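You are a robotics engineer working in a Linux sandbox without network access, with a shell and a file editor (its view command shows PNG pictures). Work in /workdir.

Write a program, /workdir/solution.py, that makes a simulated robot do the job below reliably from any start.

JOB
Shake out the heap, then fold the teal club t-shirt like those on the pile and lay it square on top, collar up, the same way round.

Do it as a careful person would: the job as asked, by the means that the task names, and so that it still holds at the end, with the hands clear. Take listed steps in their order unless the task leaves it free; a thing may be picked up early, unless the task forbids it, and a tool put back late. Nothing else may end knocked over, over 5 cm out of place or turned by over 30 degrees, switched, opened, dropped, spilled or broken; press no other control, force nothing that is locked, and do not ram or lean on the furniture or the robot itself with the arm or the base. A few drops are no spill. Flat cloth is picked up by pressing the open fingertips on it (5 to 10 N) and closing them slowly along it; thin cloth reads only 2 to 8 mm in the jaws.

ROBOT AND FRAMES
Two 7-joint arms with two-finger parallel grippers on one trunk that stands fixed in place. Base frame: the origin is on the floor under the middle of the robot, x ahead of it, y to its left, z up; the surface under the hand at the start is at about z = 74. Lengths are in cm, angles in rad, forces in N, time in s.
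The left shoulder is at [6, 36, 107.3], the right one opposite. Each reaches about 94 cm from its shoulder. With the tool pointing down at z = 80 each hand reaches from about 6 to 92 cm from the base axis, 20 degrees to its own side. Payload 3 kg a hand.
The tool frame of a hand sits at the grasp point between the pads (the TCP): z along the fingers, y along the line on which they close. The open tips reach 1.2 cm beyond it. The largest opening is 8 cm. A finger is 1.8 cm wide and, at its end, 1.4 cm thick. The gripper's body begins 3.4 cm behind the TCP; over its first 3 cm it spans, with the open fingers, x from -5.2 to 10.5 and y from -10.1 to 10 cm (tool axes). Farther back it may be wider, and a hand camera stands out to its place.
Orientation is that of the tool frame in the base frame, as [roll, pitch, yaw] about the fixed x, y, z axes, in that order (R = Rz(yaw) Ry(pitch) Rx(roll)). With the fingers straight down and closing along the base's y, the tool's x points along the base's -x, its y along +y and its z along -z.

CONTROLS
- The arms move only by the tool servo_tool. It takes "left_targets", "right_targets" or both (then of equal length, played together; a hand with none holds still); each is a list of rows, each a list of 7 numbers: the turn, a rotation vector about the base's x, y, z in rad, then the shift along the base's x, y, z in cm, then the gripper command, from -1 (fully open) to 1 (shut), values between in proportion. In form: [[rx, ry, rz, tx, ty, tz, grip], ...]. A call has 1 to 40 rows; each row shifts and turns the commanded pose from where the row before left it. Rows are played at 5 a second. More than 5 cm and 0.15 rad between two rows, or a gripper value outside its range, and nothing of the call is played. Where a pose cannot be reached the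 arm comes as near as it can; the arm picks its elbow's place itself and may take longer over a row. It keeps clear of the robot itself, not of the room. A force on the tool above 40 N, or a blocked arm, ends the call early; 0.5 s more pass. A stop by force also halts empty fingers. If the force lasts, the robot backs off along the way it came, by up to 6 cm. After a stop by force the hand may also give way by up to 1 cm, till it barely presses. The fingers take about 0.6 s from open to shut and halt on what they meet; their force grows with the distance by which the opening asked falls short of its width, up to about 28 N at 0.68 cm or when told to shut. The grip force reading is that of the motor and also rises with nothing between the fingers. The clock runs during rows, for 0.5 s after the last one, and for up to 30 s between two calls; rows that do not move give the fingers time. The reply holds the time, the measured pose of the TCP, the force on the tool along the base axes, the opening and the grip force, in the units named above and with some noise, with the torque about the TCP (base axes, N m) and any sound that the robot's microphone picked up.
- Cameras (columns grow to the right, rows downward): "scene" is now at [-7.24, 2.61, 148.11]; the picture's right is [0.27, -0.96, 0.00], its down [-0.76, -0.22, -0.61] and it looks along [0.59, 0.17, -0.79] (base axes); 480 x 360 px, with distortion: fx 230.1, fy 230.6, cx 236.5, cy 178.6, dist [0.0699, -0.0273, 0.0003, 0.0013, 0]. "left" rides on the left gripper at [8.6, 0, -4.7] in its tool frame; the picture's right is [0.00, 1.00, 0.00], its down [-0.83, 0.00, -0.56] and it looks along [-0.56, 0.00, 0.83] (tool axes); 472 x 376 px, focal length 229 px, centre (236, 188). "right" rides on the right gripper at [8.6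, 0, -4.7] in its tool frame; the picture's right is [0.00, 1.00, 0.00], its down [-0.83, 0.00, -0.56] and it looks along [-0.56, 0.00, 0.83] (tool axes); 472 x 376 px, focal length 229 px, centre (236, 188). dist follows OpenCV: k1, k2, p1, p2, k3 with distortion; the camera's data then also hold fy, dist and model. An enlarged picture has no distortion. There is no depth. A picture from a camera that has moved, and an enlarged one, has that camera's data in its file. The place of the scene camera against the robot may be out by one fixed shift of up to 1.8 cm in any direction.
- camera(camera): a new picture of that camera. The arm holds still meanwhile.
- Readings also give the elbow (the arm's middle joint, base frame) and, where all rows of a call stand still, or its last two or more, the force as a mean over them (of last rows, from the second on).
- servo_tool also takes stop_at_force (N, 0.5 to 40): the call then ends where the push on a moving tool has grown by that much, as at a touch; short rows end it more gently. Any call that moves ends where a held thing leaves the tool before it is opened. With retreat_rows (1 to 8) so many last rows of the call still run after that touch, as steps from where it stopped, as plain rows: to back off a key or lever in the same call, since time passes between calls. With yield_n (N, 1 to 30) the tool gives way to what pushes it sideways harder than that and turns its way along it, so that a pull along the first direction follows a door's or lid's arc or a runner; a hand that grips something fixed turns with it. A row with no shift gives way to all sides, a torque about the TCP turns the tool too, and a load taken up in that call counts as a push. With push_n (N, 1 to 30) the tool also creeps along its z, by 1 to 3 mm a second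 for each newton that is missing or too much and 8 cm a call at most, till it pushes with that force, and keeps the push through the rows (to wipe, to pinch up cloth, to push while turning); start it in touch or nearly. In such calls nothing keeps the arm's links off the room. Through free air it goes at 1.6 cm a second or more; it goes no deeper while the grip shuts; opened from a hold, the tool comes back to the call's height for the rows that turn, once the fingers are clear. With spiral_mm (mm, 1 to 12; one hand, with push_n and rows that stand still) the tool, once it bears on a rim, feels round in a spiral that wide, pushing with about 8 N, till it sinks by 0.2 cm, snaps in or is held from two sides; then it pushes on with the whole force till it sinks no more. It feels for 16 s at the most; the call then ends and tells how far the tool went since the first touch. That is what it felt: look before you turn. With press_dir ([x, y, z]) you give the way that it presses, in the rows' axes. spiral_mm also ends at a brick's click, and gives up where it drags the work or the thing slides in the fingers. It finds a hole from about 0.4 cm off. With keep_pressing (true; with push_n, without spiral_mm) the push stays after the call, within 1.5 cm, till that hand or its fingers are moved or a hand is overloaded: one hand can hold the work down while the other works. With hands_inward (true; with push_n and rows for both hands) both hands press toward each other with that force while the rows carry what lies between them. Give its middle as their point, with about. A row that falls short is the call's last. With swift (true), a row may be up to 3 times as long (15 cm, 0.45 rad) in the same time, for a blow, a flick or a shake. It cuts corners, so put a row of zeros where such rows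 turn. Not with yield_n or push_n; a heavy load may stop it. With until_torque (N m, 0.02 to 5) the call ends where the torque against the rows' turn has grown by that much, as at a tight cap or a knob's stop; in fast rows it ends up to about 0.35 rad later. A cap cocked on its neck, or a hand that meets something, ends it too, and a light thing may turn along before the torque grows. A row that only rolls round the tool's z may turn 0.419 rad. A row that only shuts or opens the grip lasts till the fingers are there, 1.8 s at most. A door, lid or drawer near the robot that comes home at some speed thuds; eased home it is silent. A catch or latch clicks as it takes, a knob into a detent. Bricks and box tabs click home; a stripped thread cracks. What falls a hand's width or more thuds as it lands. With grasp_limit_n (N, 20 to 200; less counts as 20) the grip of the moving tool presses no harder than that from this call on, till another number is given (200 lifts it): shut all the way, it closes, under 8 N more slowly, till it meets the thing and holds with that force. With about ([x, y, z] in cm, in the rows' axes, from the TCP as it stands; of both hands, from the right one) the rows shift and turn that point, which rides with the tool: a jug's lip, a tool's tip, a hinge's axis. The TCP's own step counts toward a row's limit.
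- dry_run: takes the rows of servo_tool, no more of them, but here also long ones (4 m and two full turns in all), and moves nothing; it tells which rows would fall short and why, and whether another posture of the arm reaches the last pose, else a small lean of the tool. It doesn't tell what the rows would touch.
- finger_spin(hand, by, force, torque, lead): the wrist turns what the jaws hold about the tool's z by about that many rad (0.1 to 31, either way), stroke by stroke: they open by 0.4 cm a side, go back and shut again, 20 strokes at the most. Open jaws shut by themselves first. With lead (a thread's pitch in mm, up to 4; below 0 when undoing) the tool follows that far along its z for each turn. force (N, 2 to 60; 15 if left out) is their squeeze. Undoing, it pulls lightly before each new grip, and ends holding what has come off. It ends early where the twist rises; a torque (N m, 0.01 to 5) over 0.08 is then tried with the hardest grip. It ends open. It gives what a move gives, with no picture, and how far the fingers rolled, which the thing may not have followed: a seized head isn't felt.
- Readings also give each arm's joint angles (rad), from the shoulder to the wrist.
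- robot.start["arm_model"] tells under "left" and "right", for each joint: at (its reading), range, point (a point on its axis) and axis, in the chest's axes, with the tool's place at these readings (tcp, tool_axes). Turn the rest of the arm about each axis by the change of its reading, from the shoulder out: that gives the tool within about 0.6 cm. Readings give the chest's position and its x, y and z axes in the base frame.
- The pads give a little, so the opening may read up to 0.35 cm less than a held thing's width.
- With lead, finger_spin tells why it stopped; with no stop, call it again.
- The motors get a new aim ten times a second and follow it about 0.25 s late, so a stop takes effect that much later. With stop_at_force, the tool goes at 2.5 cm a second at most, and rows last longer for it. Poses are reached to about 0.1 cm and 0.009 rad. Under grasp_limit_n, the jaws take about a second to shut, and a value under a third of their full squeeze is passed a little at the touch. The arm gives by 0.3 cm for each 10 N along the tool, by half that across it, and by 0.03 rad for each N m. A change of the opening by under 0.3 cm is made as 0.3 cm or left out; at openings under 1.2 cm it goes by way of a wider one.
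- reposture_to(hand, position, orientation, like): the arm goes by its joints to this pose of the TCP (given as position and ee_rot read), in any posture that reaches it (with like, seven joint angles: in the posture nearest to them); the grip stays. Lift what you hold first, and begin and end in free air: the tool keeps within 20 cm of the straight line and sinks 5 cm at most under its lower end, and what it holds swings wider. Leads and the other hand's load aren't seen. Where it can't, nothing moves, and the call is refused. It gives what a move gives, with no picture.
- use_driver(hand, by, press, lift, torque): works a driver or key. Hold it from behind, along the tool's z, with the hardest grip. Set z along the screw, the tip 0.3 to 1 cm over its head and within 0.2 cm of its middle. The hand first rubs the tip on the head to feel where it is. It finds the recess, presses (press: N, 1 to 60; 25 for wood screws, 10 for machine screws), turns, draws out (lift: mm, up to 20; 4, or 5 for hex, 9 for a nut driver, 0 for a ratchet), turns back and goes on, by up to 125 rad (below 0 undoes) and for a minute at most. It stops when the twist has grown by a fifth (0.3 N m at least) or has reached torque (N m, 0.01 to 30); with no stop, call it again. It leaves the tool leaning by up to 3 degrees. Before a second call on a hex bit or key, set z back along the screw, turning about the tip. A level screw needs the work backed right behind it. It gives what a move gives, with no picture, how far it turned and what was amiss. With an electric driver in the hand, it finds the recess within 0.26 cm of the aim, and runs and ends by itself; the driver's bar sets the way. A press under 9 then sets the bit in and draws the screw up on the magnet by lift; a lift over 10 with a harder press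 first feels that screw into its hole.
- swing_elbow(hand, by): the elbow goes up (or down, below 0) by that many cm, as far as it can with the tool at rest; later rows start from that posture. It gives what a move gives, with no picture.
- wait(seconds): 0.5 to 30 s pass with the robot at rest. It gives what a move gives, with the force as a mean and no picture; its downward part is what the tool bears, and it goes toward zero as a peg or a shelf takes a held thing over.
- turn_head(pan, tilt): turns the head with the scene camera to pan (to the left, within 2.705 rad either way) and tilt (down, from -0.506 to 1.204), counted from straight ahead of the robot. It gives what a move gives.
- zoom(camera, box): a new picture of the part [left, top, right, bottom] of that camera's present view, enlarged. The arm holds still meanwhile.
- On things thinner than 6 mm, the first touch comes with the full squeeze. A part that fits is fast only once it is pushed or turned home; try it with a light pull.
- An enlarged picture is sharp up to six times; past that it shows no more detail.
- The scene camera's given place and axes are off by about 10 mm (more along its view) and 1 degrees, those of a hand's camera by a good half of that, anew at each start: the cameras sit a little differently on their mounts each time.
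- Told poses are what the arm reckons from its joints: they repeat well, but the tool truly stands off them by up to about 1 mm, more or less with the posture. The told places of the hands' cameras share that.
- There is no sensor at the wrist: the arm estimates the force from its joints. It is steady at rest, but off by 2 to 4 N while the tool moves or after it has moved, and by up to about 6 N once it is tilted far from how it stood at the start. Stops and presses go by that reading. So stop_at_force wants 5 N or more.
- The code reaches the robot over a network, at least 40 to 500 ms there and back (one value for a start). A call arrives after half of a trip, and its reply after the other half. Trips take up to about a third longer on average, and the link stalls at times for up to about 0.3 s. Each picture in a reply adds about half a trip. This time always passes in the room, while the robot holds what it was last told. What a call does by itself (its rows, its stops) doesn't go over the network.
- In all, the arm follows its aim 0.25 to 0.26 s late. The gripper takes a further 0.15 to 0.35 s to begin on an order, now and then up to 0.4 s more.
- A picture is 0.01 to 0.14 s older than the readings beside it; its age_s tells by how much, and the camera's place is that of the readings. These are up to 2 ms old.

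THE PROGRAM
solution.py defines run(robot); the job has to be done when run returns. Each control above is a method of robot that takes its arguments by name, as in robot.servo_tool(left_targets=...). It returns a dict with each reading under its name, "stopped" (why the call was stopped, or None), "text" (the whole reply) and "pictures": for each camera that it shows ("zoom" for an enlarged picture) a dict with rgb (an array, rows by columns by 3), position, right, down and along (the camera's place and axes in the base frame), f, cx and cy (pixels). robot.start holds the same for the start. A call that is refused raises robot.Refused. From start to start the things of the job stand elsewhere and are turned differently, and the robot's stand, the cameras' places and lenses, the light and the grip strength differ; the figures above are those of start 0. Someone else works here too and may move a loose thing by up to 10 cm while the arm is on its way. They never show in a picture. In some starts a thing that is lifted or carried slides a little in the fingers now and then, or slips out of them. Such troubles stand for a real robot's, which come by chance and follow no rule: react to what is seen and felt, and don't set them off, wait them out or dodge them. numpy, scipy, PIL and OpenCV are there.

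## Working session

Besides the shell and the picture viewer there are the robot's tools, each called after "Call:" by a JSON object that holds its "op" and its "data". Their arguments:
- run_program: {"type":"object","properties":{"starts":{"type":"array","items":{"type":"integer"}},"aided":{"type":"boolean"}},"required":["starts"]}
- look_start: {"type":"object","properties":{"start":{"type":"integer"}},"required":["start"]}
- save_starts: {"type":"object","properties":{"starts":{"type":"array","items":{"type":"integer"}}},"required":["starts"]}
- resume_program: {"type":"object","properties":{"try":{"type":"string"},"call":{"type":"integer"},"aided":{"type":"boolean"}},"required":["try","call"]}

Start 0 reads:
t: 0.0
left_position: [44.6, 32.37, 107.8]
left_ee_rot: [-3.141, -0.002, -3.141]
left_ft_force: [0.0, 0.0, 0.0]
left_moment: [0.0, 0.0, 0.0]
left_width: 8.01
left_gripper_force: 0.1
left_joint angles: [0.052, -0.499, 0.038, 2.552, 0.021, 1.089, 0.075]
left_elbow: [-1.91, 36.08, 139.0]
right_position: [60.59, -19.51, 109.63]
right_ee_rot: [3.14, 0.0, 3.14]
right_ft_force: [0.0, 0.0, 0.0]
right_moment: [0.0, 0.0, 0.0]
right_width: 8.01
right_gripper_force: 0.0
right_joint angles: [0.215, 0.049, 0.08, 1.943, -0.003, 1.15, 0.297]
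right_elbow: [15.39, -33.3, 138.51]
chest position: [0.01, -0.0, 107.29]
chest axes: [[1.0, -0.0003, 0.0], [0.0003, 1.0, 0.0], [0.0, 0.0, 1.0]]
head pan, tilt: [0.278, 0.909]
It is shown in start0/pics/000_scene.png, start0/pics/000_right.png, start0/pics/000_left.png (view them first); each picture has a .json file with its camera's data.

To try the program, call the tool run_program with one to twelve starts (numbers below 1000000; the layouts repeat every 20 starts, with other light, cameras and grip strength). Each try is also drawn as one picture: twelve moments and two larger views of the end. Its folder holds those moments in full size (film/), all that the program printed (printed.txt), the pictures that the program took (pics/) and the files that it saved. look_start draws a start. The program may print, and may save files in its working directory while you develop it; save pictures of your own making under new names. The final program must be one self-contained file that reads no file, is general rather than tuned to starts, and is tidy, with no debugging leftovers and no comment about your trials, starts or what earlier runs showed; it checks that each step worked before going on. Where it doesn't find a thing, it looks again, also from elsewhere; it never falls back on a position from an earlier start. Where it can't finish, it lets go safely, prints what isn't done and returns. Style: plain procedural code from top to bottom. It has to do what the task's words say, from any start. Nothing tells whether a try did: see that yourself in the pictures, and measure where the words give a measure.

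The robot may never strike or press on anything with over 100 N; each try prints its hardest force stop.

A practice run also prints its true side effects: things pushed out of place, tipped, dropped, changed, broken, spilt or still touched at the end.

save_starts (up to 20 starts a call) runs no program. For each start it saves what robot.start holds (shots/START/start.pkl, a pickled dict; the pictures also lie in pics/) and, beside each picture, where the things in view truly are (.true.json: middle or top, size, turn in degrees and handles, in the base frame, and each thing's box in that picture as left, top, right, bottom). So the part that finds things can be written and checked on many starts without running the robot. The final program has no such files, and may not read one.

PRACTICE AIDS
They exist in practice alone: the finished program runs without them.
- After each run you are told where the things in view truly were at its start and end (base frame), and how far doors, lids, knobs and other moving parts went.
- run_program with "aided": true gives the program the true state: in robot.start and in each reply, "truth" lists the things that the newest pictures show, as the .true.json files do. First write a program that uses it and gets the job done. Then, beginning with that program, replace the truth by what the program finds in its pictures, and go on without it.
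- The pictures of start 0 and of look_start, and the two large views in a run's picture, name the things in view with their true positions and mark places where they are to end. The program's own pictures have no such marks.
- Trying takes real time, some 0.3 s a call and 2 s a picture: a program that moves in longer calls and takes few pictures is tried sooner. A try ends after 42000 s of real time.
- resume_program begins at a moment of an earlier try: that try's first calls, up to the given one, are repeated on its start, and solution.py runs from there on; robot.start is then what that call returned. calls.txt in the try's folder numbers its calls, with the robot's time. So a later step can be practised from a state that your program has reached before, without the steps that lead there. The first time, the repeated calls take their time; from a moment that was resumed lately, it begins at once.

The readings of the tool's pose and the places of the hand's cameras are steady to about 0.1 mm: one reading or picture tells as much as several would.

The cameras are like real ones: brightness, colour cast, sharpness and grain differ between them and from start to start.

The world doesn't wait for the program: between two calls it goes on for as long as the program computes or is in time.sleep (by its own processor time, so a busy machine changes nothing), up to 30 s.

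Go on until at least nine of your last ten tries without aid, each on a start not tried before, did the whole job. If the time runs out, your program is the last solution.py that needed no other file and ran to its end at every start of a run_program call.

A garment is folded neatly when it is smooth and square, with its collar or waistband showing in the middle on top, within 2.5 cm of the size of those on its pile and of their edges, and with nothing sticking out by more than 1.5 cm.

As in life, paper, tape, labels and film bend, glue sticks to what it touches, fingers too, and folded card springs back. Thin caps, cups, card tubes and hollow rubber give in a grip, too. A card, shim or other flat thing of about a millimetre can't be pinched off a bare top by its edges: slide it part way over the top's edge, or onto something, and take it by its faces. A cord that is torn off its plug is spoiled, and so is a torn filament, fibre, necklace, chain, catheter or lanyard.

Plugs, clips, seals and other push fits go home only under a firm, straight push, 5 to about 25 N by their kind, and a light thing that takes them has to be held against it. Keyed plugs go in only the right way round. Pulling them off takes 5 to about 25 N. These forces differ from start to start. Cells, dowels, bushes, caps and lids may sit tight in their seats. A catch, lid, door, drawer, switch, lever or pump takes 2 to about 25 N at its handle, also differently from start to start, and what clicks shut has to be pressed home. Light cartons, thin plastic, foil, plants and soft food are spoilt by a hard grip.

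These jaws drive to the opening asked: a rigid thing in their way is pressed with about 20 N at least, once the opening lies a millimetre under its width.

```bash
cd /workdir; ls -laR . | head -50; cat start0/pics/*.json; nproc; free -g; python3 -c "import sys, cv2, scipy, numpy; print(sys.version, cv2.__version__, scipy.__version__, numpy.__version__)"; pip list 2>/dev/null
```

```text
.:
total 16
drwxr-xr-x  4 agent agent 4096 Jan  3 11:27 .
drwxr-xr-x 22 root  root  4096 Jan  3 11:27 ..
drwxr-xr-x  2 agent agent 4096 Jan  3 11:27 pics
drwxr-xr-x  3 agent agent 4096 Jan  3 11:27 start0

./pics:
total 8
drwxr-xr-x 2 agent agent 4096 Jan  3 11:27 .
drwxr-xr-x 4 agent agent 4096 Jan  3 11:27 ..

./start0:
total 12
drwxr-xr-x 3 agent agent 4096 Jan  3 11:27 .
drwxr-xr-x 4 agent agent 4096 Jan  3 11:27 ..
drwxr-xr-x 2 agent agent 4096 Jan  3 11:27 pics

./start0/pics:
total 648
drwxr-xr-x 2 agent agent   4096 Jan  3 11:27 .
drwxr-xr-x 3 agent agent   4096 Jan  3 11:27 ..
-rw-r--r-- 1 agent agent    194 Jan  1  1970 000_left.json
-rw-r--r-- 1 agent agent 180635 Jan  1  1970 000_left.png
-rw-r--r-- 1 agent agent    192 Jan  1  1970 000_right.json
-rw-r--r-- 1 agent agent 218282 Jan  1  1970 000_right.png
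-rw-r--r-- 1 agent agent    273 Jan  1  1970 000_scene.json
-rw-r--r-- 1 agent agent 235711 Jan  1  1970 000_scene.png
{"position": [36.07, 32.32, 112.51], "right": [0.0014, 1.0, 0.0003], "down": [0.8275, -0.0014, 0.5614], "along": [0.5614, -0.0005, -0.8275], "f": 228.6, "cx": 236.0, "cy": 188.0, "age_s": 0.021}{"position": [51.96, -19.44, 114.45], "right": [0.0023, 1.0, 0.0017], "down": [0.827, -0.0028, 0.5623], "along": [0.5623, 0.0001, -0.827], "f": 228.6, "cx": 236.0, "cy": 188.0, "age_s": 0.018}{"position": [-7.24, 2.61, 148.11], "right": [0.2732, -0.9619, 0.0], "down": [-0.7596, -0.2158, -0.6136], "along": [0.5903, 0.1677, -0.7896], "f": 230.1, "cx": 236.5, "cy": 178.6, "fy": 230.6, "dist": [0.0699, -0.0273, 0.0003, 0.0013, 0], "model": "radial", "age_s": 0.043}2
               total        used        free      shared  buff/cache   available
Mem:               3           0           3           0           0           3
Swap:              0           0           0
3.13.15 (main, Aug  5 2026, 12:25:43) [GCC 15.3.0] 4.12.0 1.16.1 2.3.5
```

View /workdir/start0/pics/000_scene.png

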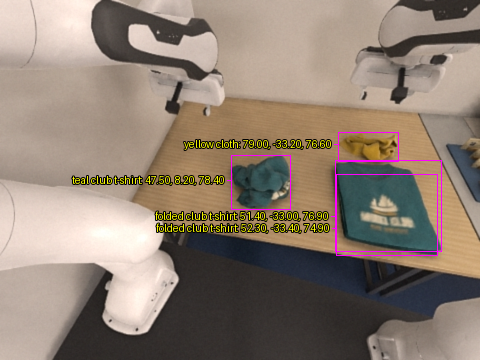

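View /workdir/start0/pics/000_right.png

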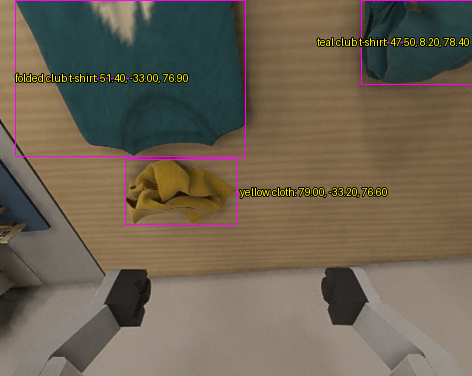

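View /workdir/start0/pics/000_left.png

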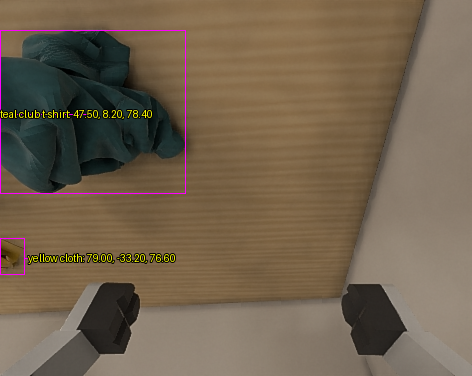

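Call:
{"op": "save_starts", "data": {"starts": [0,1,2,3,4,5,6,7,8,9,10,11,12,13,14,15,16,17,18,19]}}

```text
shots/0: start.pkl, pics/000_scene.true.json, pics/000_right.true.json, pics/000_left.true.json
shots/1: start.pkl, pics/000_scene.true.json, pics/000_right.true.json, pics/000_left.true.json
shots/2: start.pkl, pics/000_scene.true.json, pics/000_right.true.json, pics/000_left.true.json
shots/3: start.pkl, pics/000_scene.true.json, pics/000_right.true.json, pics/000_left.true.json
shots/4: start.pkl, pics/000_scene.true.json, pics/000_right.true.json, pics/000_left.true.json
shots/5: start.pkl, pics/000_scene.true.json, pics/000_right.true.json, pics/000_left.true.json
shots/6: start.pkl, pics/000_scene.true.json, pics/000_right.true.json, pics/000_left.true.json
shots/7: start.pkl, pics/000_scene.true.json, pics/000_right.true.json, pics/000_left.true.json
shots/8: start.pkl, pics/000_scene.true.json, pics/000_right.true.json, pics/000_left.true.json
shots/9: start.pkl, pics/000_scene.true.json, pics/000_right.true.json, pics/000_left.true.json
shots/10: start.pkl, pics/000_scene.true.json, pics/000_right.true.json, pics/000_left.true.json
shots/11: start.pkl, pics/000_scene.true.json, pics/000_right.true.json, pics/000_left.true.json
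shots/12: start.pkl, pics/000_scene.true.json, pics/000_right.true.json, pics/000_left.true.json
shots/13: start.pkl, pics/000_scene.true.json, pics/000_right.true.json, pics/000_left.true.json
shots/14: start.pkl, pics/000_scene.true.json, pics/000_right.true.json, pics/000_left.true.json
shots/15: start.pkl, pics/000_scene.true.json, pics/000_right.true.json, pics/000_left.true.json
shots/16: start.pkl, pics/000_scene.true.json, pics/000_right.true.json, pics/000_left.true.json
shots/17: start.pkl, pics/000_scene.true.json, pics/000_right.true.json, pics/000_left.true.json
shots/18: start.pkl, pics/000_scene.true.json, pics/000_right.true.json, pics/000_left.true.json
shots/19: start.pkl, pics/000_scene.true.json, pics/000_right.true.json, pics/000_left.true.json
```

Call:
{"op": "look_start", "data": {"start": 1}}

```text
t: 0.0
left_position: [56.87, 38.22, 104.45]
left_ee_rot: [3.142, 0.0, 3.141]
left_ft_force: [0.0, 0.0, 0.0]
left_moment: [0.0, 0.0, 0.0]
left_width: 8.01
left_gripper_force: 0.1
left_joint angles: [-0.054, -0.084, 0.01, 2.241, 0.002, 0.984, -0.044]
left_elbow: [11.58, 36.2, 139.48]
right_position: [40.73, -5.05, 104.98]
right_ee_rot: [3.142, 0.0, 3.142]
right_ft_force: [0.0, 0.0, 0.0]
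right_moment: [0.0, 0.0, 0.0]
right_width: 8.01
right_gripper_force: 0.0
right_joint angles: [0.627, -0.222, 0.098, 2.374, 0.026, 0.99, 0.707]
right_elbow: [6.42, -34.69, 139.9]
chest position: [-0.01, -0.01, 107.32]
chest axes: [[1.0, 0.0, 0.0], [0.0, 1.0, 0.0], [0.0, 0.0, 1.0]]
head pan, tilt: [0.211, 0.916]
pictures: runs/002_start1/pics/000_scene.png, runs/002_start1/pics/000_right.png, runs/002_start1/pics/000_left.png
```

```bash
cd /workdir; cat shots/0/pics/000_scene.true.json; echo; python3 -c "
import pickle
d=pickle.load(open('shots/0/start.pkl','rb'))
for k,v in d.items():
    if k=='pictures':
        for c,p in v.items(): print(c,{a:(b if a!='rgb' else b.shape) for a,b in p.items()})
    else: print(k,v)
"
python3 -c "
import cv2,numpy as np,pickle
ims=[]
for i in range(20):
    d=pickle.load(open(f'shots/{i}/start.pkl','rb'))
    im=d['pictures']['scene']['rgb'][:,:,::-1].copy()
    print(im.shape)
    im=cv2.resize(im,(480,360))
    cv2.putText(im,str(i),(5,25),0,1,(0,0,255),2)
    ims.append(im)
cv2.imwrite('m0.png',np.vstack([np.hstack(ims[r*4:r*4+4]) for r in range(3)]))
cv2.imwrite('m1.png',np.vstack([np.hstack(ims[r*4:r*4+4]) for r in range(3,5)]))
"
```

```text
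{"time_s": 0.0, "things": [{"name": "teal club t-shirt", "centre": [47.5, 8.2, 78.4], "corners": [[57.1, 2.0, 74.3], [52.6, 23.2, 74.7], [36.0, 14.2, 75.0], [41.9, 0.0, 80.1]], "top_z": 88.4, "own_corners": [[56.7, 9.8, 74.3], [46.6, 6.2, 74.2], [54.3, 21.4, 75.2], [54.9, 2.9, 74.1]], "lies_open": 0.12, "neck": [36.3, 10.3, 74.4], "box": [231, 155, 290, 209]}, {"name": "folded club t-shirt", "centre": [51.4, -33.0, 76.9], "size": [28.6, 37.2, 2.0], "yaw": -84.0, "tilt": 0, "foot_top_z": [76.0, 77.9], "box": [335, 160, 441, 251]}, {"name": "folded club t-shirt", "centre": [52.3, -33.4, 74.9], "size": [28.6, 37.2, 2.0], "yaw": -85.0, "tilt": 0, "foot_top_z": [73.6, 76.2], "box": [336, 174, 437, 255]}, {"name": "yellow cloth", "centre": [79.0, -33.2, 76.6], "corners": [[88.3, -29.4, 75.2], [79.5, -19.3, 74.2], [72.1, -35.7, 75.8], [83.3, -43.1, 75.6]], "top_z": 81.9, "own_corners": [[76.8, -33.4, 74.1], [83.3, -43.1, 75.6], [84.5, -24.4, 76.0], [79.5, -19.3, 74.2]], "lies_open": 0.21, "box": [338, 132, 398, 161]}]}
stopped None
text t: 0.0
left_position: [44.6, 32.37, 107.8]
left_ee_rot: [-3.141, -0.002, -3.141]
left_ft_force: [0.0, 0.0, 0.0]
left_moment: [0.0, 0.0, 0.0]
left_width: 8.01
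left_gripper_force: 0.1
left_joint angles: [0.052, -0.499, 0.038, 2.552, 0.021, 1.089, 0.075]
left_elbow: [-1.91, 36.08, 139.0]
right_position: [60.59, -19.51, 109.63]
right_ee_rot: [3.14, 0.0, 3.14]
right_ft_force: [0.0, 0.0, 0.0]
right_moment: [0.0, 0.0, 0.0]
right_width: 8.01
right_gripper_force: 0.0
right_joint angles: [0.215, 0.049, 0.08, 1.943, -0.003, 1.15, 0.297]
right_elbow: [15.39, -33.3, 138.51]
chest position: [0.01, -0.0, 107.29]
chest axes: [[1.0, -0.0003, 0.0], [0.0003, 1.0, 0.0], [0.0, 0.0, 1.0]]
head pan, tilt: [0.278, 0.909]
t 0.0
left_position [44.6, 32.37, 107.8]
left_ee_rot [-3.141, -0.002, -3.141]
left_ft_force [0.0, 0.0, 0.0]
left_moment [0.0, 0.0, 0.0]
left_width 8.01
left_gripper_force 0.1
left_joint angles [0.052, -0.499, 0.038, 2.552, 0.021, 1.089, 0.075]
left_elbow [-1.91, 36.08, 139.0]
right_position [60.59, -19.51, 109.63]
right_ee_rot [3.14, 0.0, 3.14]
right_ft_force [0.0, 0.0, 0.0]
right_moment [0.0, 0.0, 0.0]
right_width 8.01
right_gripper_force 0.0
right_joint angles [0.215, 0.049, 0.08, 1.943, -0.003, 1.15, 0.297]
right_elbow [15.39, -33.3, 138.51]
chest position [0.01, -0.0, 107.29]
chest axes [[1.0, -0.0003, 0.0], [0.0003, 1.0, 0.0], [0.0, 0.0, 1.0]]
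head pan, tilt [0.278, 0.909]
scene {'position': array([ -7.24,   2.61, 148.11]), 'right': array([ 0.2732, -0.9619,  0.    ]), 'down': array([-0.7596, -0.2158, -0.6136]), 'along': array([ 0.5903,  0.1677, -0.7896]), 'f': 230.1, 'cx': 236.5, 'cy': 178.6, 'fy': 230.6, 'dist': array([ 0.0699, -0.0273,  0.0003,  0.0013,  0.    ]), 'model': 'radial', 'age_s': 0.043, 'rgb': (360, 480, 3)}
right {'position': array([ 51.96, -19.44, 114.45]), 'right': array([0.0023, 1.    , 0.0017]), 'down': array([ 0.827 , -0.0028,  0.5623]), 'along': array([ 5.623e-01,  1.000e-04, -8.270e-01]), 'f': 228.6, 'cx': 236.0, 'cy': 188.0, 'age_s': 0.018, 'rgb': (376, 472, 3)}
left {'position': array([ 36.07,  32.32, 112.51]), 'right': array([1.4e-03, 1.0e+00, 3.0e-04]), 'down': array([ 0.8275, -0.0014,  0.5614]), 'along': array([ 5.614e-01, -5.000e-04, -8.275e-01]), 'f': 228.6, 'cx': 236.0, 'cy': 188.0, 'age_s': 0.021, 'rgb': (376, 472, 3)}
arm_model {'left': {'at': [0.05219, -0.49951, 0.03822, 2.55185, 0.02112, 1.08996, 0.07557], 'range': [[-2.86234, 2.86234], [-1.72788, 1.72788], [-2.86234, 2.86234], [0.10472, 3.03687], [-2.86234, 2.86234], [-0.57596, 3.12414], [-3.64774, 2.07694]], 'point': [[6.0, 36.0, 0.0], [6.0, 36.0, 0.0], [-9.12, 36.79, 27.74], [-1.91, 36.1, 31.69], [35.82, 33.05, 21.2], [35.82, 33.05, 21.2], [44.59, 32.38, 10.5]], 'axis': [[0.0, 0.0, -1.0], [0.0522, 0.9986, 0.0], [0.4784, -0.025, -0.8778], [0.0856, 0.9962, 0.0183], [-0.8836, 0.0674, 0.4634], [0.0758, 0.9971, -0.0004], [0.0009, 0.0004, 1.0]], 'slides': [False, False, False, False, False, False, False], 'tcp': [44.58, 32.37, 0.5], 'tool_axes': [[-1.0, 0.0004, 0.0009], [0.0004, 1.0, -0.0004], [-0.0009, -0.0004, -1.0]]}, 'right': {'at': [0.21537, 0.04922, 0.07976, 1.94185, -0.00349, 1.15, 0.29758], 'range': [[-2.86234, 2.86234],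 [-1.72788, 1.72788], [-2.86234, 2.86234], [0.10472, 3.03687], [-2.86234, 2.86234], [-0.57596, 3.12414], [-3.64774, 2.07694]], 'point': [[6.0, -36.0, 0.0], [6.0, -36.0, 0.0], [7.52, -35.67, 31.56], [15.4, -33.27, 31.16], [52.16, -22.07, 23.03], [52.16, -22.07, 23.03], [60.58, -19.49, 12.33]], 'axis': [[0.0, 0.0, 1.0], [-0.2137, 0.9769, 0.0], [0.048, 0.0105, 0.9988], [-0.2906, 0.9568, 0.0039], [0.8732, 0.2669, -0.4079], [-0.292, 0.9564, 0.0008], [0.0004, 0.0009, -1.0]], 'slides': [False, False, False, False, False, False, False], 'tcp': [60.58, -19.48, 2.33], 'tool_axes': [[-1.0, 0.0012, -0.0004], [0.0012, 1.0, 0.0009], [0.0004, 0.0009, -1.0]]}}
(360, 480, 3)
(360, 480, 3)
(360, 480, 3)
(360, 480, 3)
(360, 480, 3)
(360, 480, 3)
(360, 480, 3)
(360, 480, 3)
(360, 480, 3)
(360, 480, 3)
(360, 480, 3)
(360, 480, 3)
(360, 480, 3)
(360, 480, 3)
(360, 480, 3)
(360, 480, 3)
(360, 480, 3)
(360, 480, 3)
(360, 480, 3)
(360, 480, 3)
```

View /workdir/m0.png

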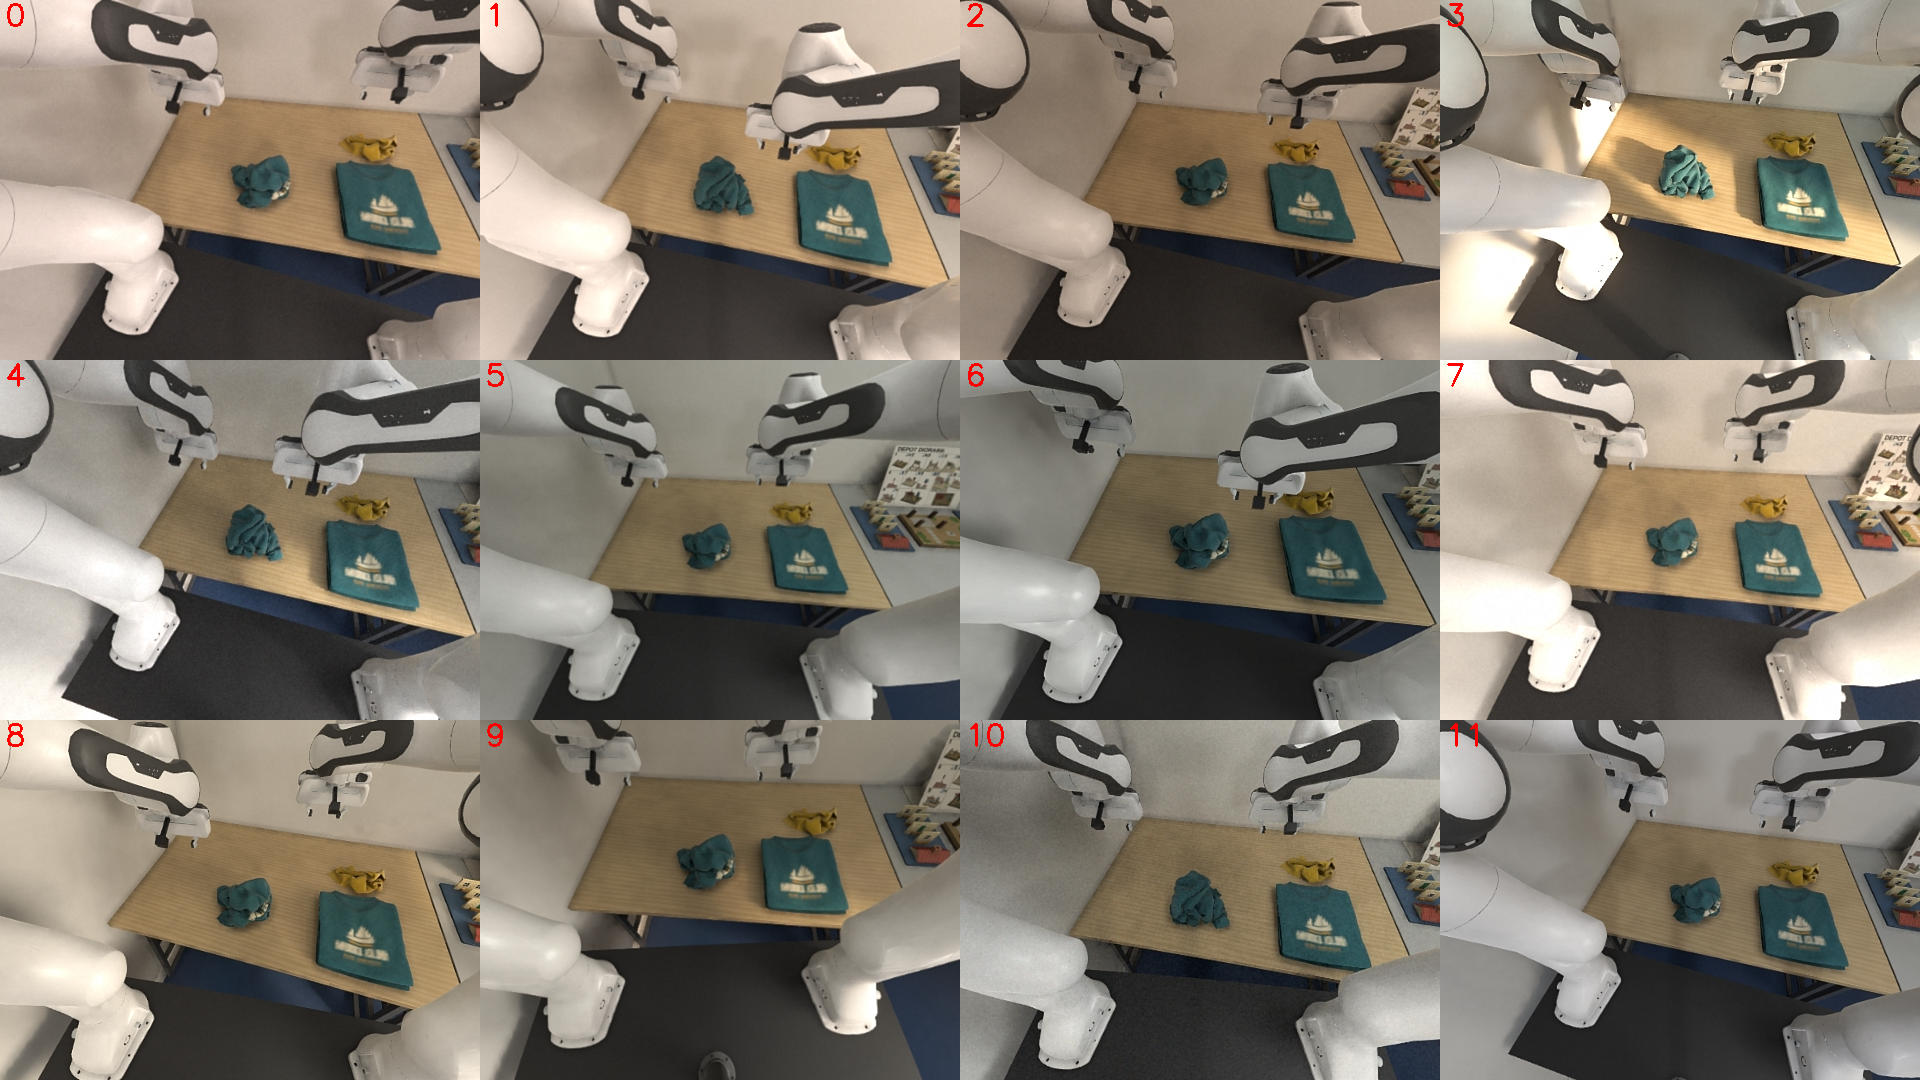

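View /workdir/m1.png

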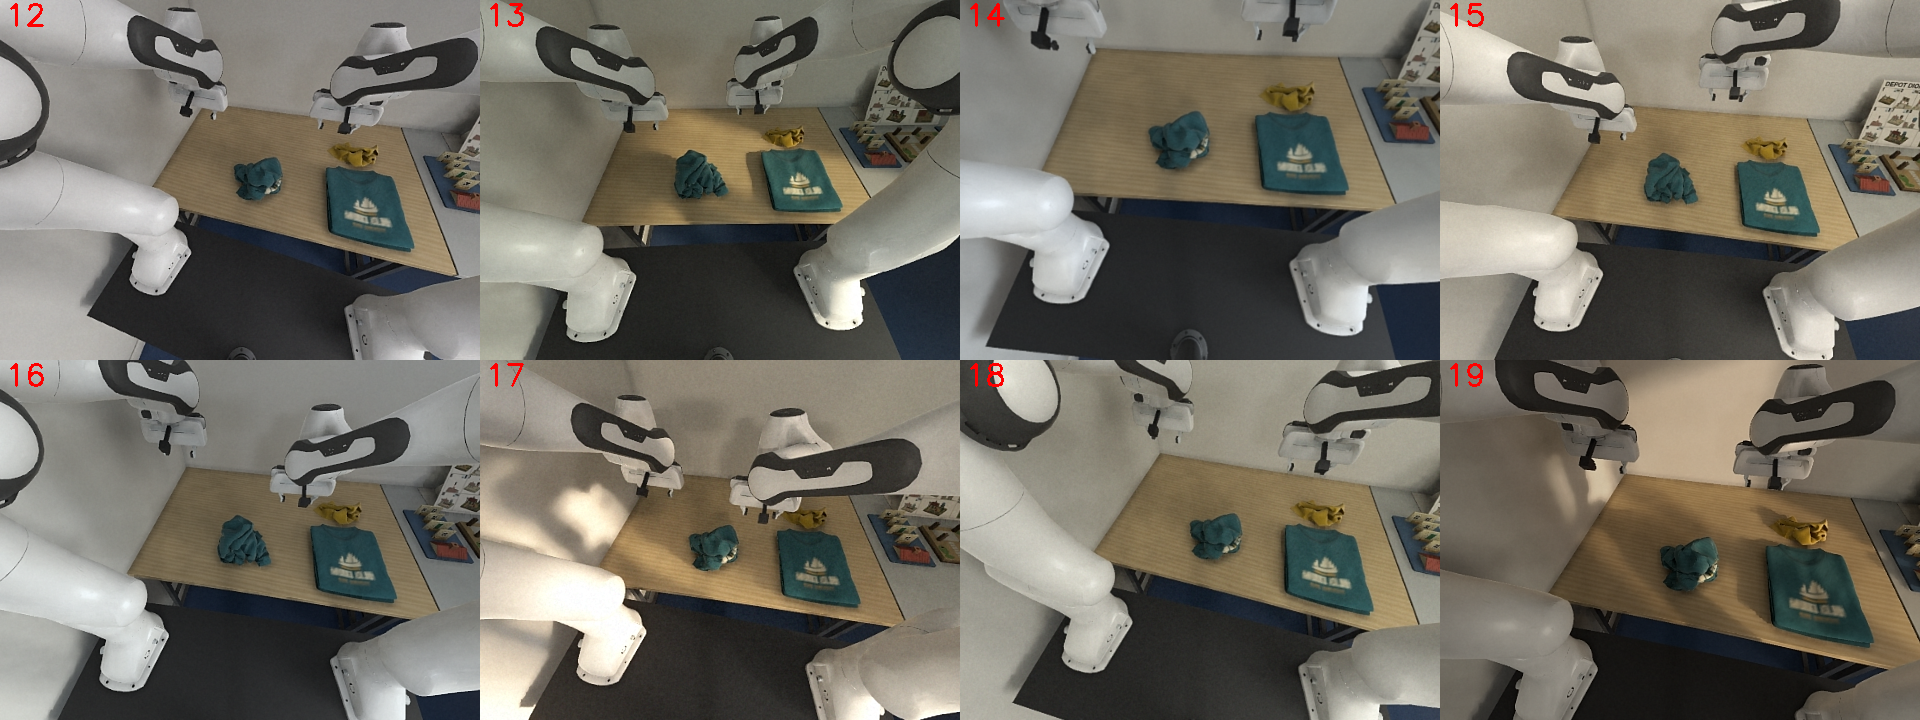

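```bash
cd /workdir; python3 -c "
import json
for i in range(20):
    d=json.load(open(f'shots/{i}/pics/000_scene.true.json'))
    print(i)
    for t in d['things']:
        if 'teal' in t['name']: print('  ',t['centre'],t['top_z'],t['own_corners'],t['neck'],t['lies_open'])
        elif 'folded' in t['name']: print('  ',t['centre'],t['size'],t['yaw'],t['foot_top_z'])
        else: print('  ',t['name'],t['centre'])
"
mkdir -p dev
cat > dev/geo.py <<'E'
import numpy as np, cv2, pickle, json
def project(cam,P):
    P=np.asarray(P,float); d=P-np.asarray(cam['position'])
    x=d@np.asarray(cam['right']); y=d@np.asarray(cam['down']); z=d@np.asarray(cam['along'])
    z=np.where(z<1e-3,1e-3,z)
    x=x/z;y=y/z
    if cam.get('dist') is not None:
        k1,k2,p1,p2,k3=cam['dist']; r2=x*x+y*y; r2c=np.minimum(r2,2.5)
        k=1+k1*r2c+k2*r2c**2+k3*r2c**3
        x,y=x*k+2*p1*x*y+p2*(r2+2*x*x), y*k+p1*(r2+2*y*y)+2*p2*x*y
    return np.stack([cam['f']*x+cam['cx'],cam.get('fy',cam['f'])*y+cam['cy']],-1)
def ortho(cam,z=74,x0=10,x1=110,y0=-80,y1=80,s=6):
    xs=x1-(np.arange(int((x1-x0)*s))+.5)/s; ys=y1-(np.arange(int((y1-y0)*s))+.5)/s
    X,Y=np.meshgrid(xs,ys,indexing='ij')
    uv=project(cam,np.stack([X,Y,np.full_like(X,z)],-1)).astype(np.float32)
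    return cv2.remap(np.ascontiguousarray(cam['rgb']),uv[...,0],uv[...,1],cv2.INTER_CUBIC)
def grid(im,x0=10,x1=110,y0=-80,y1=80,s=6):
    im=im.copy()
    for x in range(int(np.ceil(x0/10)*10),int(x1)+1,10):
        r=int((x1-x)*s); cv2.line(im,(0,r),(12,r),(255,0,0),1); cv2.putText(im,str(x),(14,r+4),0,.4,(255,0,0),1)
        for y in range(int(np.ceil(y0/10)*10),int(y1)+1,10):
            cv2.circle(im,(int((y1-y)*s),r),1,(255,0,0),-1)
    for y in range(int(np.ceil(y0/10)*10),int(y1)+1,10):
        c=int((y1-y)*s); cv2.putText(im,str(y),(c-8,12),0,.4,(255,0,0),1)
    return im
def load(path):
    c=json.load(open(path[:-4]+'.json')); c['rgb']=cv2.imread(path)[:,:,::-1].copy(); return c
E
python3 -c "
import sys; sys.path.insert(0,'dev')
from geo import *
ims=[]
for i in (0,5,9,14):
    d=pickle.load(open(f'shots/{i}/start.pkl','rb'))
    ims.append(grid(ortho(d['pictures']['scene'])))
cv2.imwrite('m0.png',np.vstack([np.hstack(ims[:2]),np.hstack(ims[2:])])[:,:,::-1])
"
```

```text
0
   [47.5, 8.2, 78.4] 88.4 [[56.7, 9.8, 74.3], [46.6, 6.2, 74.2], [54.3, 21.4, 75.2], [54.9, 2.9, 74.1]] [36.3, 10.3, 74.4] 0.12
   [51.4, -33.0, 76.9] [28.6, 37.2, 2.0] -84.0 [76.0, 77.9]
   [52.3, -33.4, 74.9] [28.6, 37.2, 2.0] -85.0 [73.6, 76.2]
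   yellow cloth [79.0, -33.2, 76.6]
1
   [42.7, 11.7, 78.4] 88.4 [[33.3, 10.8, 74.3], [43.7, 13.6, 74.2], [34.8, -0.9, 75.2], [35.7, 17.6, 74.1]] [53.6, 8.7, 74.4] 0.12
   [44.1, -32.3, 76.9] [28.6, 37.2, 2.0] -89.0 [76.0, 77.9]
   [44.9, -32.7, 74.9] [28.6, 37.2, 2.0] -90.0 [73.6, 76.2]
2
   [47.2, 9.4, 78.4] 88.4 [[56.4, 11.0, 74.3], [46.3, 7.4, 74.2], [54.0, 22.5, 75.2], [54.6, 4.1, 74.1]] [36.0, 11.5, 74.4] 0.12
   [51.0, -31.9, 76.9] [28.6, 37.2, 2.0] -84.0 [76.0, 77.9]
   [51.9, -32.2, 74.9] [28.6, 37.2, 2.0] -85.0 [73.6, 76.2]
   yellow cloth [78.6, -32.1, 76.6]
3
   [43.0, 15.6, 78.4] 88.4 [[33.8, 13.8, 74.3], [43.8, 17.5, 74.2], [36.3, 2.3, 75.2], [35.5, 20.7, 74.1]] [54.2, 13.6, 74.4] 0.12
   [49.4, -29.4, 76.9] [28.6, 37.2, 2.0] -81.0 [76.0, 77.9]
   yellow cloth [77.2, -29.7, 76.6]
   [50.1, -29.6, 74.9] [28.6, 37.2, 2.0] -83.0 [73.6, 76.2]
4
   [45.2, 11.9, 78.4] 88.4 [[35.9, 10.8, 74.3], [46.2, 13.7, 74.2], [37.6, -0.9, 75.2], [38.2, 17.6, 74.1]] [56.3, 9.1, 74.4] 0.12
   [47.8, -32.8, 76.9] [28.6, 37.2, 2.0] -87.0 [76.0, 77.9]
5
   [46.7, 7.0, 78.4] 88.4 [[56.0, 8.0, 74.3], [45.7, 5.2, 74.2], [54.4, 19.7, 75.2], [53.7, 1.2, 74.1]] [35.7, 9.9, 74.4] 0.12
   [47.5, -34.3, 76.9] [28.6, 37.2, 2.0] -88.0 [76.0, 77.9]
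   [48.4, -34.7, 74.9] [28.6, 37.2, 2.0] -90.0 [73.6, 76.2]
   yellow cloth [75.1, -36.6, 76.6]
6
   [45.0, 8.8, 78.4] 88.4 [[54.3, 10.3, 74.3], [44.1, 6.8, 74.2], [52.0, 21.9, 75.2], [52.3, 3.4, 74.1]] [33.9, 11.0, 74.4] 0.12
   [48.5, -34.4, 76.9] [28.6, 37.2, 2.0] -83.0 [76.0, 77.9]
   [49.2, -34.5, 74.9] [28.6, 37.2, 2.0] -85.0 [73.6, 76.2]
7
   [44.9, 6.1, 78.4] 88.4 [[54.2, 7.2, 74.3], [43.9, 4.3, 74.2], [52.5, 18.9, 75.2], [52.0, 0.4, 74.1]] [33.9, 8.9, 74.4] 0.12
   yellow cloth [73.8, -37.1, 76.6]
   [45.7, -34.2, 76.9] [28.6, 37.2, 2.0] -87.0 [76.0, 77.9]
   [46.5, -34.6, 74.9] [28.6, 37.2, 2.0] -88.0 [73.6, 76.2]
8
   [50.7, 5.9, 78.4] 88.4 [[60.0, 5.6, 74.3], [49.4, 4.2, 74.2], [60.1, 17.4, 75.2], [56.8, -0.8, 74.1]] [40.2, 10.3, 74.4] 0.12
   yellow cloth [72.7, -41.2, 76.6]
   [45.8, -35.2, 76.9] [28.6, 37.2, 2.0] -96.0 [76.0, 77.9]
   [46.6, -35.7, 74.9] [28.6, 37.2, 2.0] -98.0 [73.6, 76.2]
9
   [48.5, -0.2, 78.4] 88.4 [[57.9, -0.5, 74.3], [47.2, -1.9, 74.2], [57.9, 11.3, 75.2], [54.6, -6.9, 74.1]] [38.0, 4.2, 74.4] 0.12
   [44.4, -34.1, 76.9] [28.6, 37.2, 2.0] -95.0 [76.0, 77.9]
   [45.0, -34.4, 74.9] [28.6, 37.2, 2.0] -96.0 [73.6, 76.2]
   yellow cloth [70.6, -47.2, 76.6]
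10
   [45.0, 5.9, 78.4] 88.4 [[35.7, 6.0, 74.3], [46.3, 7.6, 74.2], [35.9, -5.8, 75.2], [38.7, 12.4, 74.1]] [55.6, 1.8, 74.4] 0.12
   [42.5, -40.0, 76.9] [28.6, 37.2, 2.0] -94.0 [76.0, 77.9]
   [43.3, -40.4, 74.9] [28.6, 37.2, 2.0] -96.0 [73.6, 76.2]
   yellow cloth [69.6, -45.3, 76.6]
11
   [45.5, 6.9, 78.4] 88.4 [[54.8, 8.1, 74.3], [44.6, 5.1, 74.2], [53.0, 19.8, 75.2], [52.7, 1.3, 74.1]] [34.5, 9.6, 74.4] 0.12
   [47.3, -32.8, 76.9] [28.6, 37.2, 2.0] -85.0 [76.0, 77.9]
   [48.0, -33.0, 74.9] [28.6, 37.2, 2.0] -86.0 [73.6, 76.2]
   yellow cloth [75.0, -35.9, 76.6]
12
   [45.8, 9.4, 78.4] 88.4 [[55.1, 10.7, 74.3], [44.8, 7.5, 74.2], [53.0, 22.4, 75.2], [53.0, 3.9, 74.1]] [34.7, 11.9, 74.4] 0.12
   [48.0, -33.5, 76.9] [28.6, 37.2, 2.0] -85.0 [76.0, 77.9]
   [48.8, -33.8, 74.9] [28.6, 37.2, 2.0] -87.0 [73.6, 76.2]
   yellow cloth [75.8, -33.1, 76.6]
13
   [45.5, 7.4, 78.4] 88.4 [[36.2, 6.9, 74.3], [46.6, 9.3, 74.2], [37.2, -4.9, 75.2], [38.8, 13.6, 74.1]] [56.4, 4.0, 74.4] 0.12
   [46.1, -38.5, 76.9] [28.6, 37.2, 2.0] -91.0 [76.0, 77.9]
   [46.9, -38.9, 74.9] [28.6, 37.2, 2.0] -92.0 [73.6, 76.2]
   yellow cloth [73.5, -42.0, 76.6]
14
   [45.8, 8.8, 78.4] 88.4 [[55.1, 10.0, 74.3], [44.8, 7.0, 74.2], [53.3, 21.7, 75.2], [52.9, 3.2, 74.1]] [34.7, 11.5, 74.4] 0.12
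   [47.5, -32.5, 76.9] [28.6, 37.2, 2.0] -87.0 [76.0, 77.9]
   [48.4, -32.9, 74.9] [28.6, 37.2, 2.0] -88.0 [73.6, 76.2]
   yellow cloth [75.1, -34.1, 76.6]
15
   [45.0, 9.5, 78.4] 88.4 [[35.7, 9.0, 74.3], [46.2, 11.2, 74.2], [36.6, -2.8, 75.2], [38.4, 15.6, 74.1]] [55.9, 6.0, 74.4] 0.12
16
   [46.2, 7.0, 78.4] 88.4 [[36.9, 6.4, 74.3], [47.3, 8.8, 74.2], [37.9, -5.3, 75.2], [39.5, 13.1, 74.1]] [57.1, 3.6, 74.4] 0.12
   [46.8, -38.9, 76.9] [28.6, 37.2, 2.0] -91.0 [76.0, 77.9]
   [47.7, -39.4, 74.9] [28.6, 37.2, 2.0] -92.0 [73.6, 76.2]
17
   [44.6, 8.6, 78.4] 88.4 [[53.9, 9.7, 74.3], [43.6, 6.7, 74.2], [52.0, 21.4, 75.2], [51.7, 2.9, 74.1]] [33.5, 11.2, 74.4] 0.12
   [46.3, -32.8, 76.9] [28.6, 37.2, 2.0] -87.0 [76.0, 77.9]
   [47.2, -33.2, 74.9] [28.6, 37.2, 2.0] -88.0 [73.6, 76.2]
18
   [47.1, 4.3, 78.4] 88.4 [[56.5, 4.9, 74.3], [46.0, 2.5, 74.2], [55.4, 16.6, 75.2], [53.8, -1.8, 74.1]] [36.2, 7.7, 74.4] 0.12
   [46.0, -37.0, 76.9] [28.6, 37.2, 2.0] -91.0 [76.0, 77.9]
   [46.8, -37.5, 74.9] [28.6, 37.2, 2.0] -92.0 [73.6, 76.2]
   yellow cloth [73.4, -40.5, 76.6]
19
   [45.7, 4.6, 78.4] 88.4 [[55.1, 5.2, 74.3], [44.6, 2.8, 74.2], [54.0, 16.9, 75.2], [52.5, -1.5, 74.1]] [34.8, 7.9, 74.4] 0.12
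   [45.0, -36.8, 76.9] [28.6, 37.2, 2.0] -90.0 [76.0, 77.9]
   [45.8, -37.2, 74.9] [28.6, 37.2, 2.0] -92.0 [73.6, 76.2]
   yellow cloth [72.4, -40.1, 76.6]
```

View /workdir/m0.png

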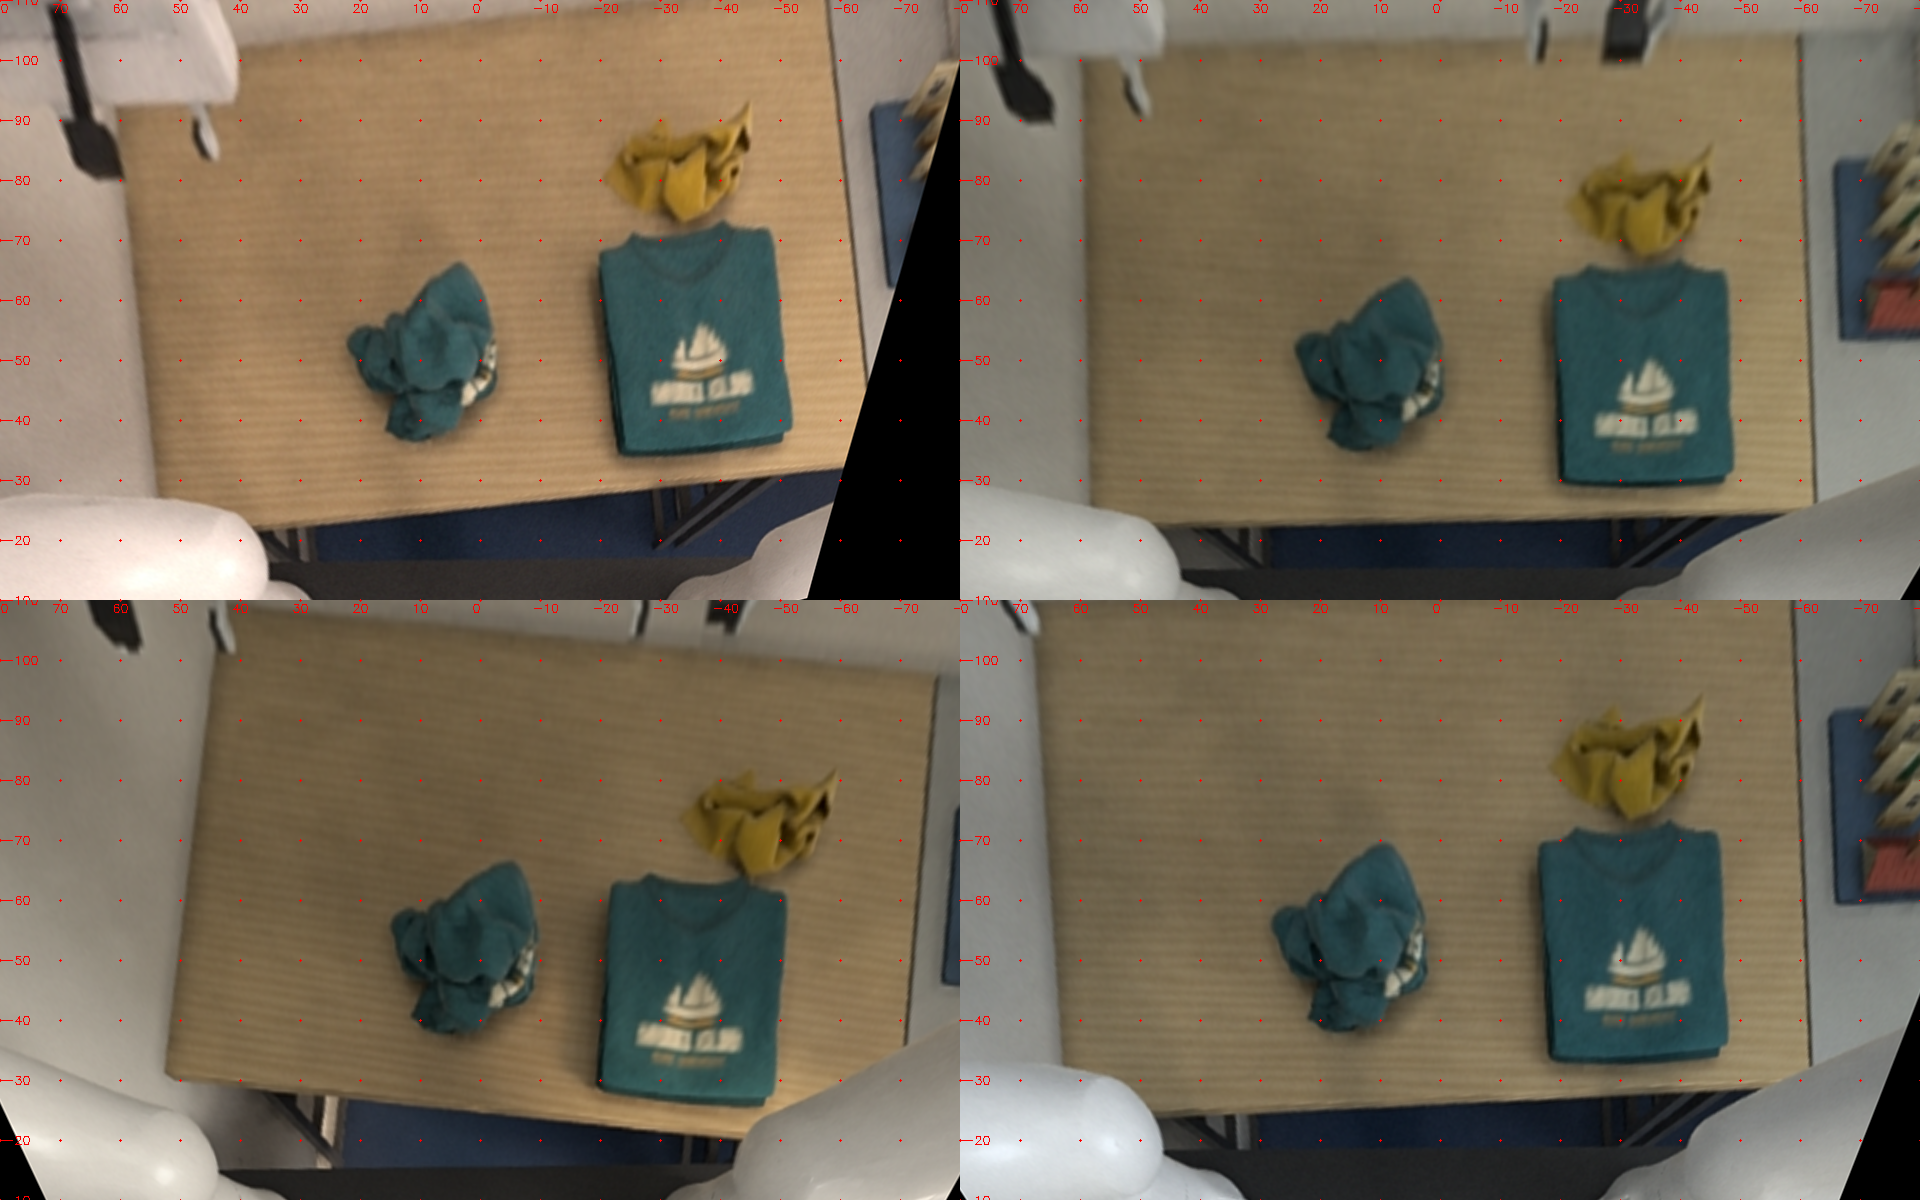

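```bash
cd /workdir; cat > solution.py <<'E'
import numpy as np, time, os, sys
from scipy.spatial.transform import Rotation as Rot
S={}
def upd(r):
    S.update({k:v for k,v in r.items()})
    return r
def pose(h):
    return np.array(S[h+'_position'],float), Rot.from_euler('xyz',S[h+'_ee_rot'])
DOWN=Rot.from_euler('xyz',[np.pi,0,np.pi])
G={'left':-1,'right':-1}
def move(robot,tg,step=4.0,**kw):
    n=1;d={}
    for h,(p,R) in tg.items():
        p0,R0=pose(h); dp=np.array(p)-p0; dr=(R*R0.inv()).as_rotvec() if R is not None else np.zeros(3)
        d[h]=(dr,dp); n=max(n,int(np.ceil(np.linalg.norm(dp)/step)),int(np.ceil(np.linalg.norm(dr)/.14)))
    a={h+'_targets':[list(np.r_[dr/n,dp/n,G[h]])]*n for h,(dr,dp) in d.items()}
    t=time.time(); r=upd(robot.servo_tool(**a,**kw)); print('move',n,'real',round(time.time()-t,1),'t',r['t'],r['stopped'],list(r['pictures']) if 'pictures' in r else None); return r
def grip(robot,h,g,n=4):
    G[h]=g; r=upd(robot.servo_tool(**{h+'_targets':[[0,0,0,0,0,0,g]]*n})); print(r['text']); return r
def run(robot):
    upd(robot.start); print(os.getcwd(), os.listdir('.'), os.path.exists('/workdir/dev'), [a for a in dir(robot) if a[0]!='_'])
    print(robot.start.get('truth'))
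    t=time.time(); r=robot.zoom(camera='scene',box=[220,140,310,220]); print(time.time()-t, r['text'])
    t=time.time(); r=robot.zoom(camera='scene',box=[320,130,460,260]); print(time.time()-t, r['text'])
    move(robot,{'left':([47,10,95],DOWN),'right':([50,-33,110],DOWN)})
    robot.camera(camera='right'); robot.camera(camera='left')
    move(robot,{'left':([47,10,80],DOWN)})
    grip(robot,'left',1)
    move(robot,{'left':([50,12,150],DOWN)})
    r=robot.camera(camera='scene'); print(r['text'], r.get('truth'))
    upd(robot.turn_head(pan=0.15,tilt=0.55))
    r=robot.camera(camera='scene'); print(r['text'], r.get('truth'))
    t=time.time(); r=robot.wait(seconds=2); print(time.time()-t, r['text'])
E
```

```text
(no output)
```

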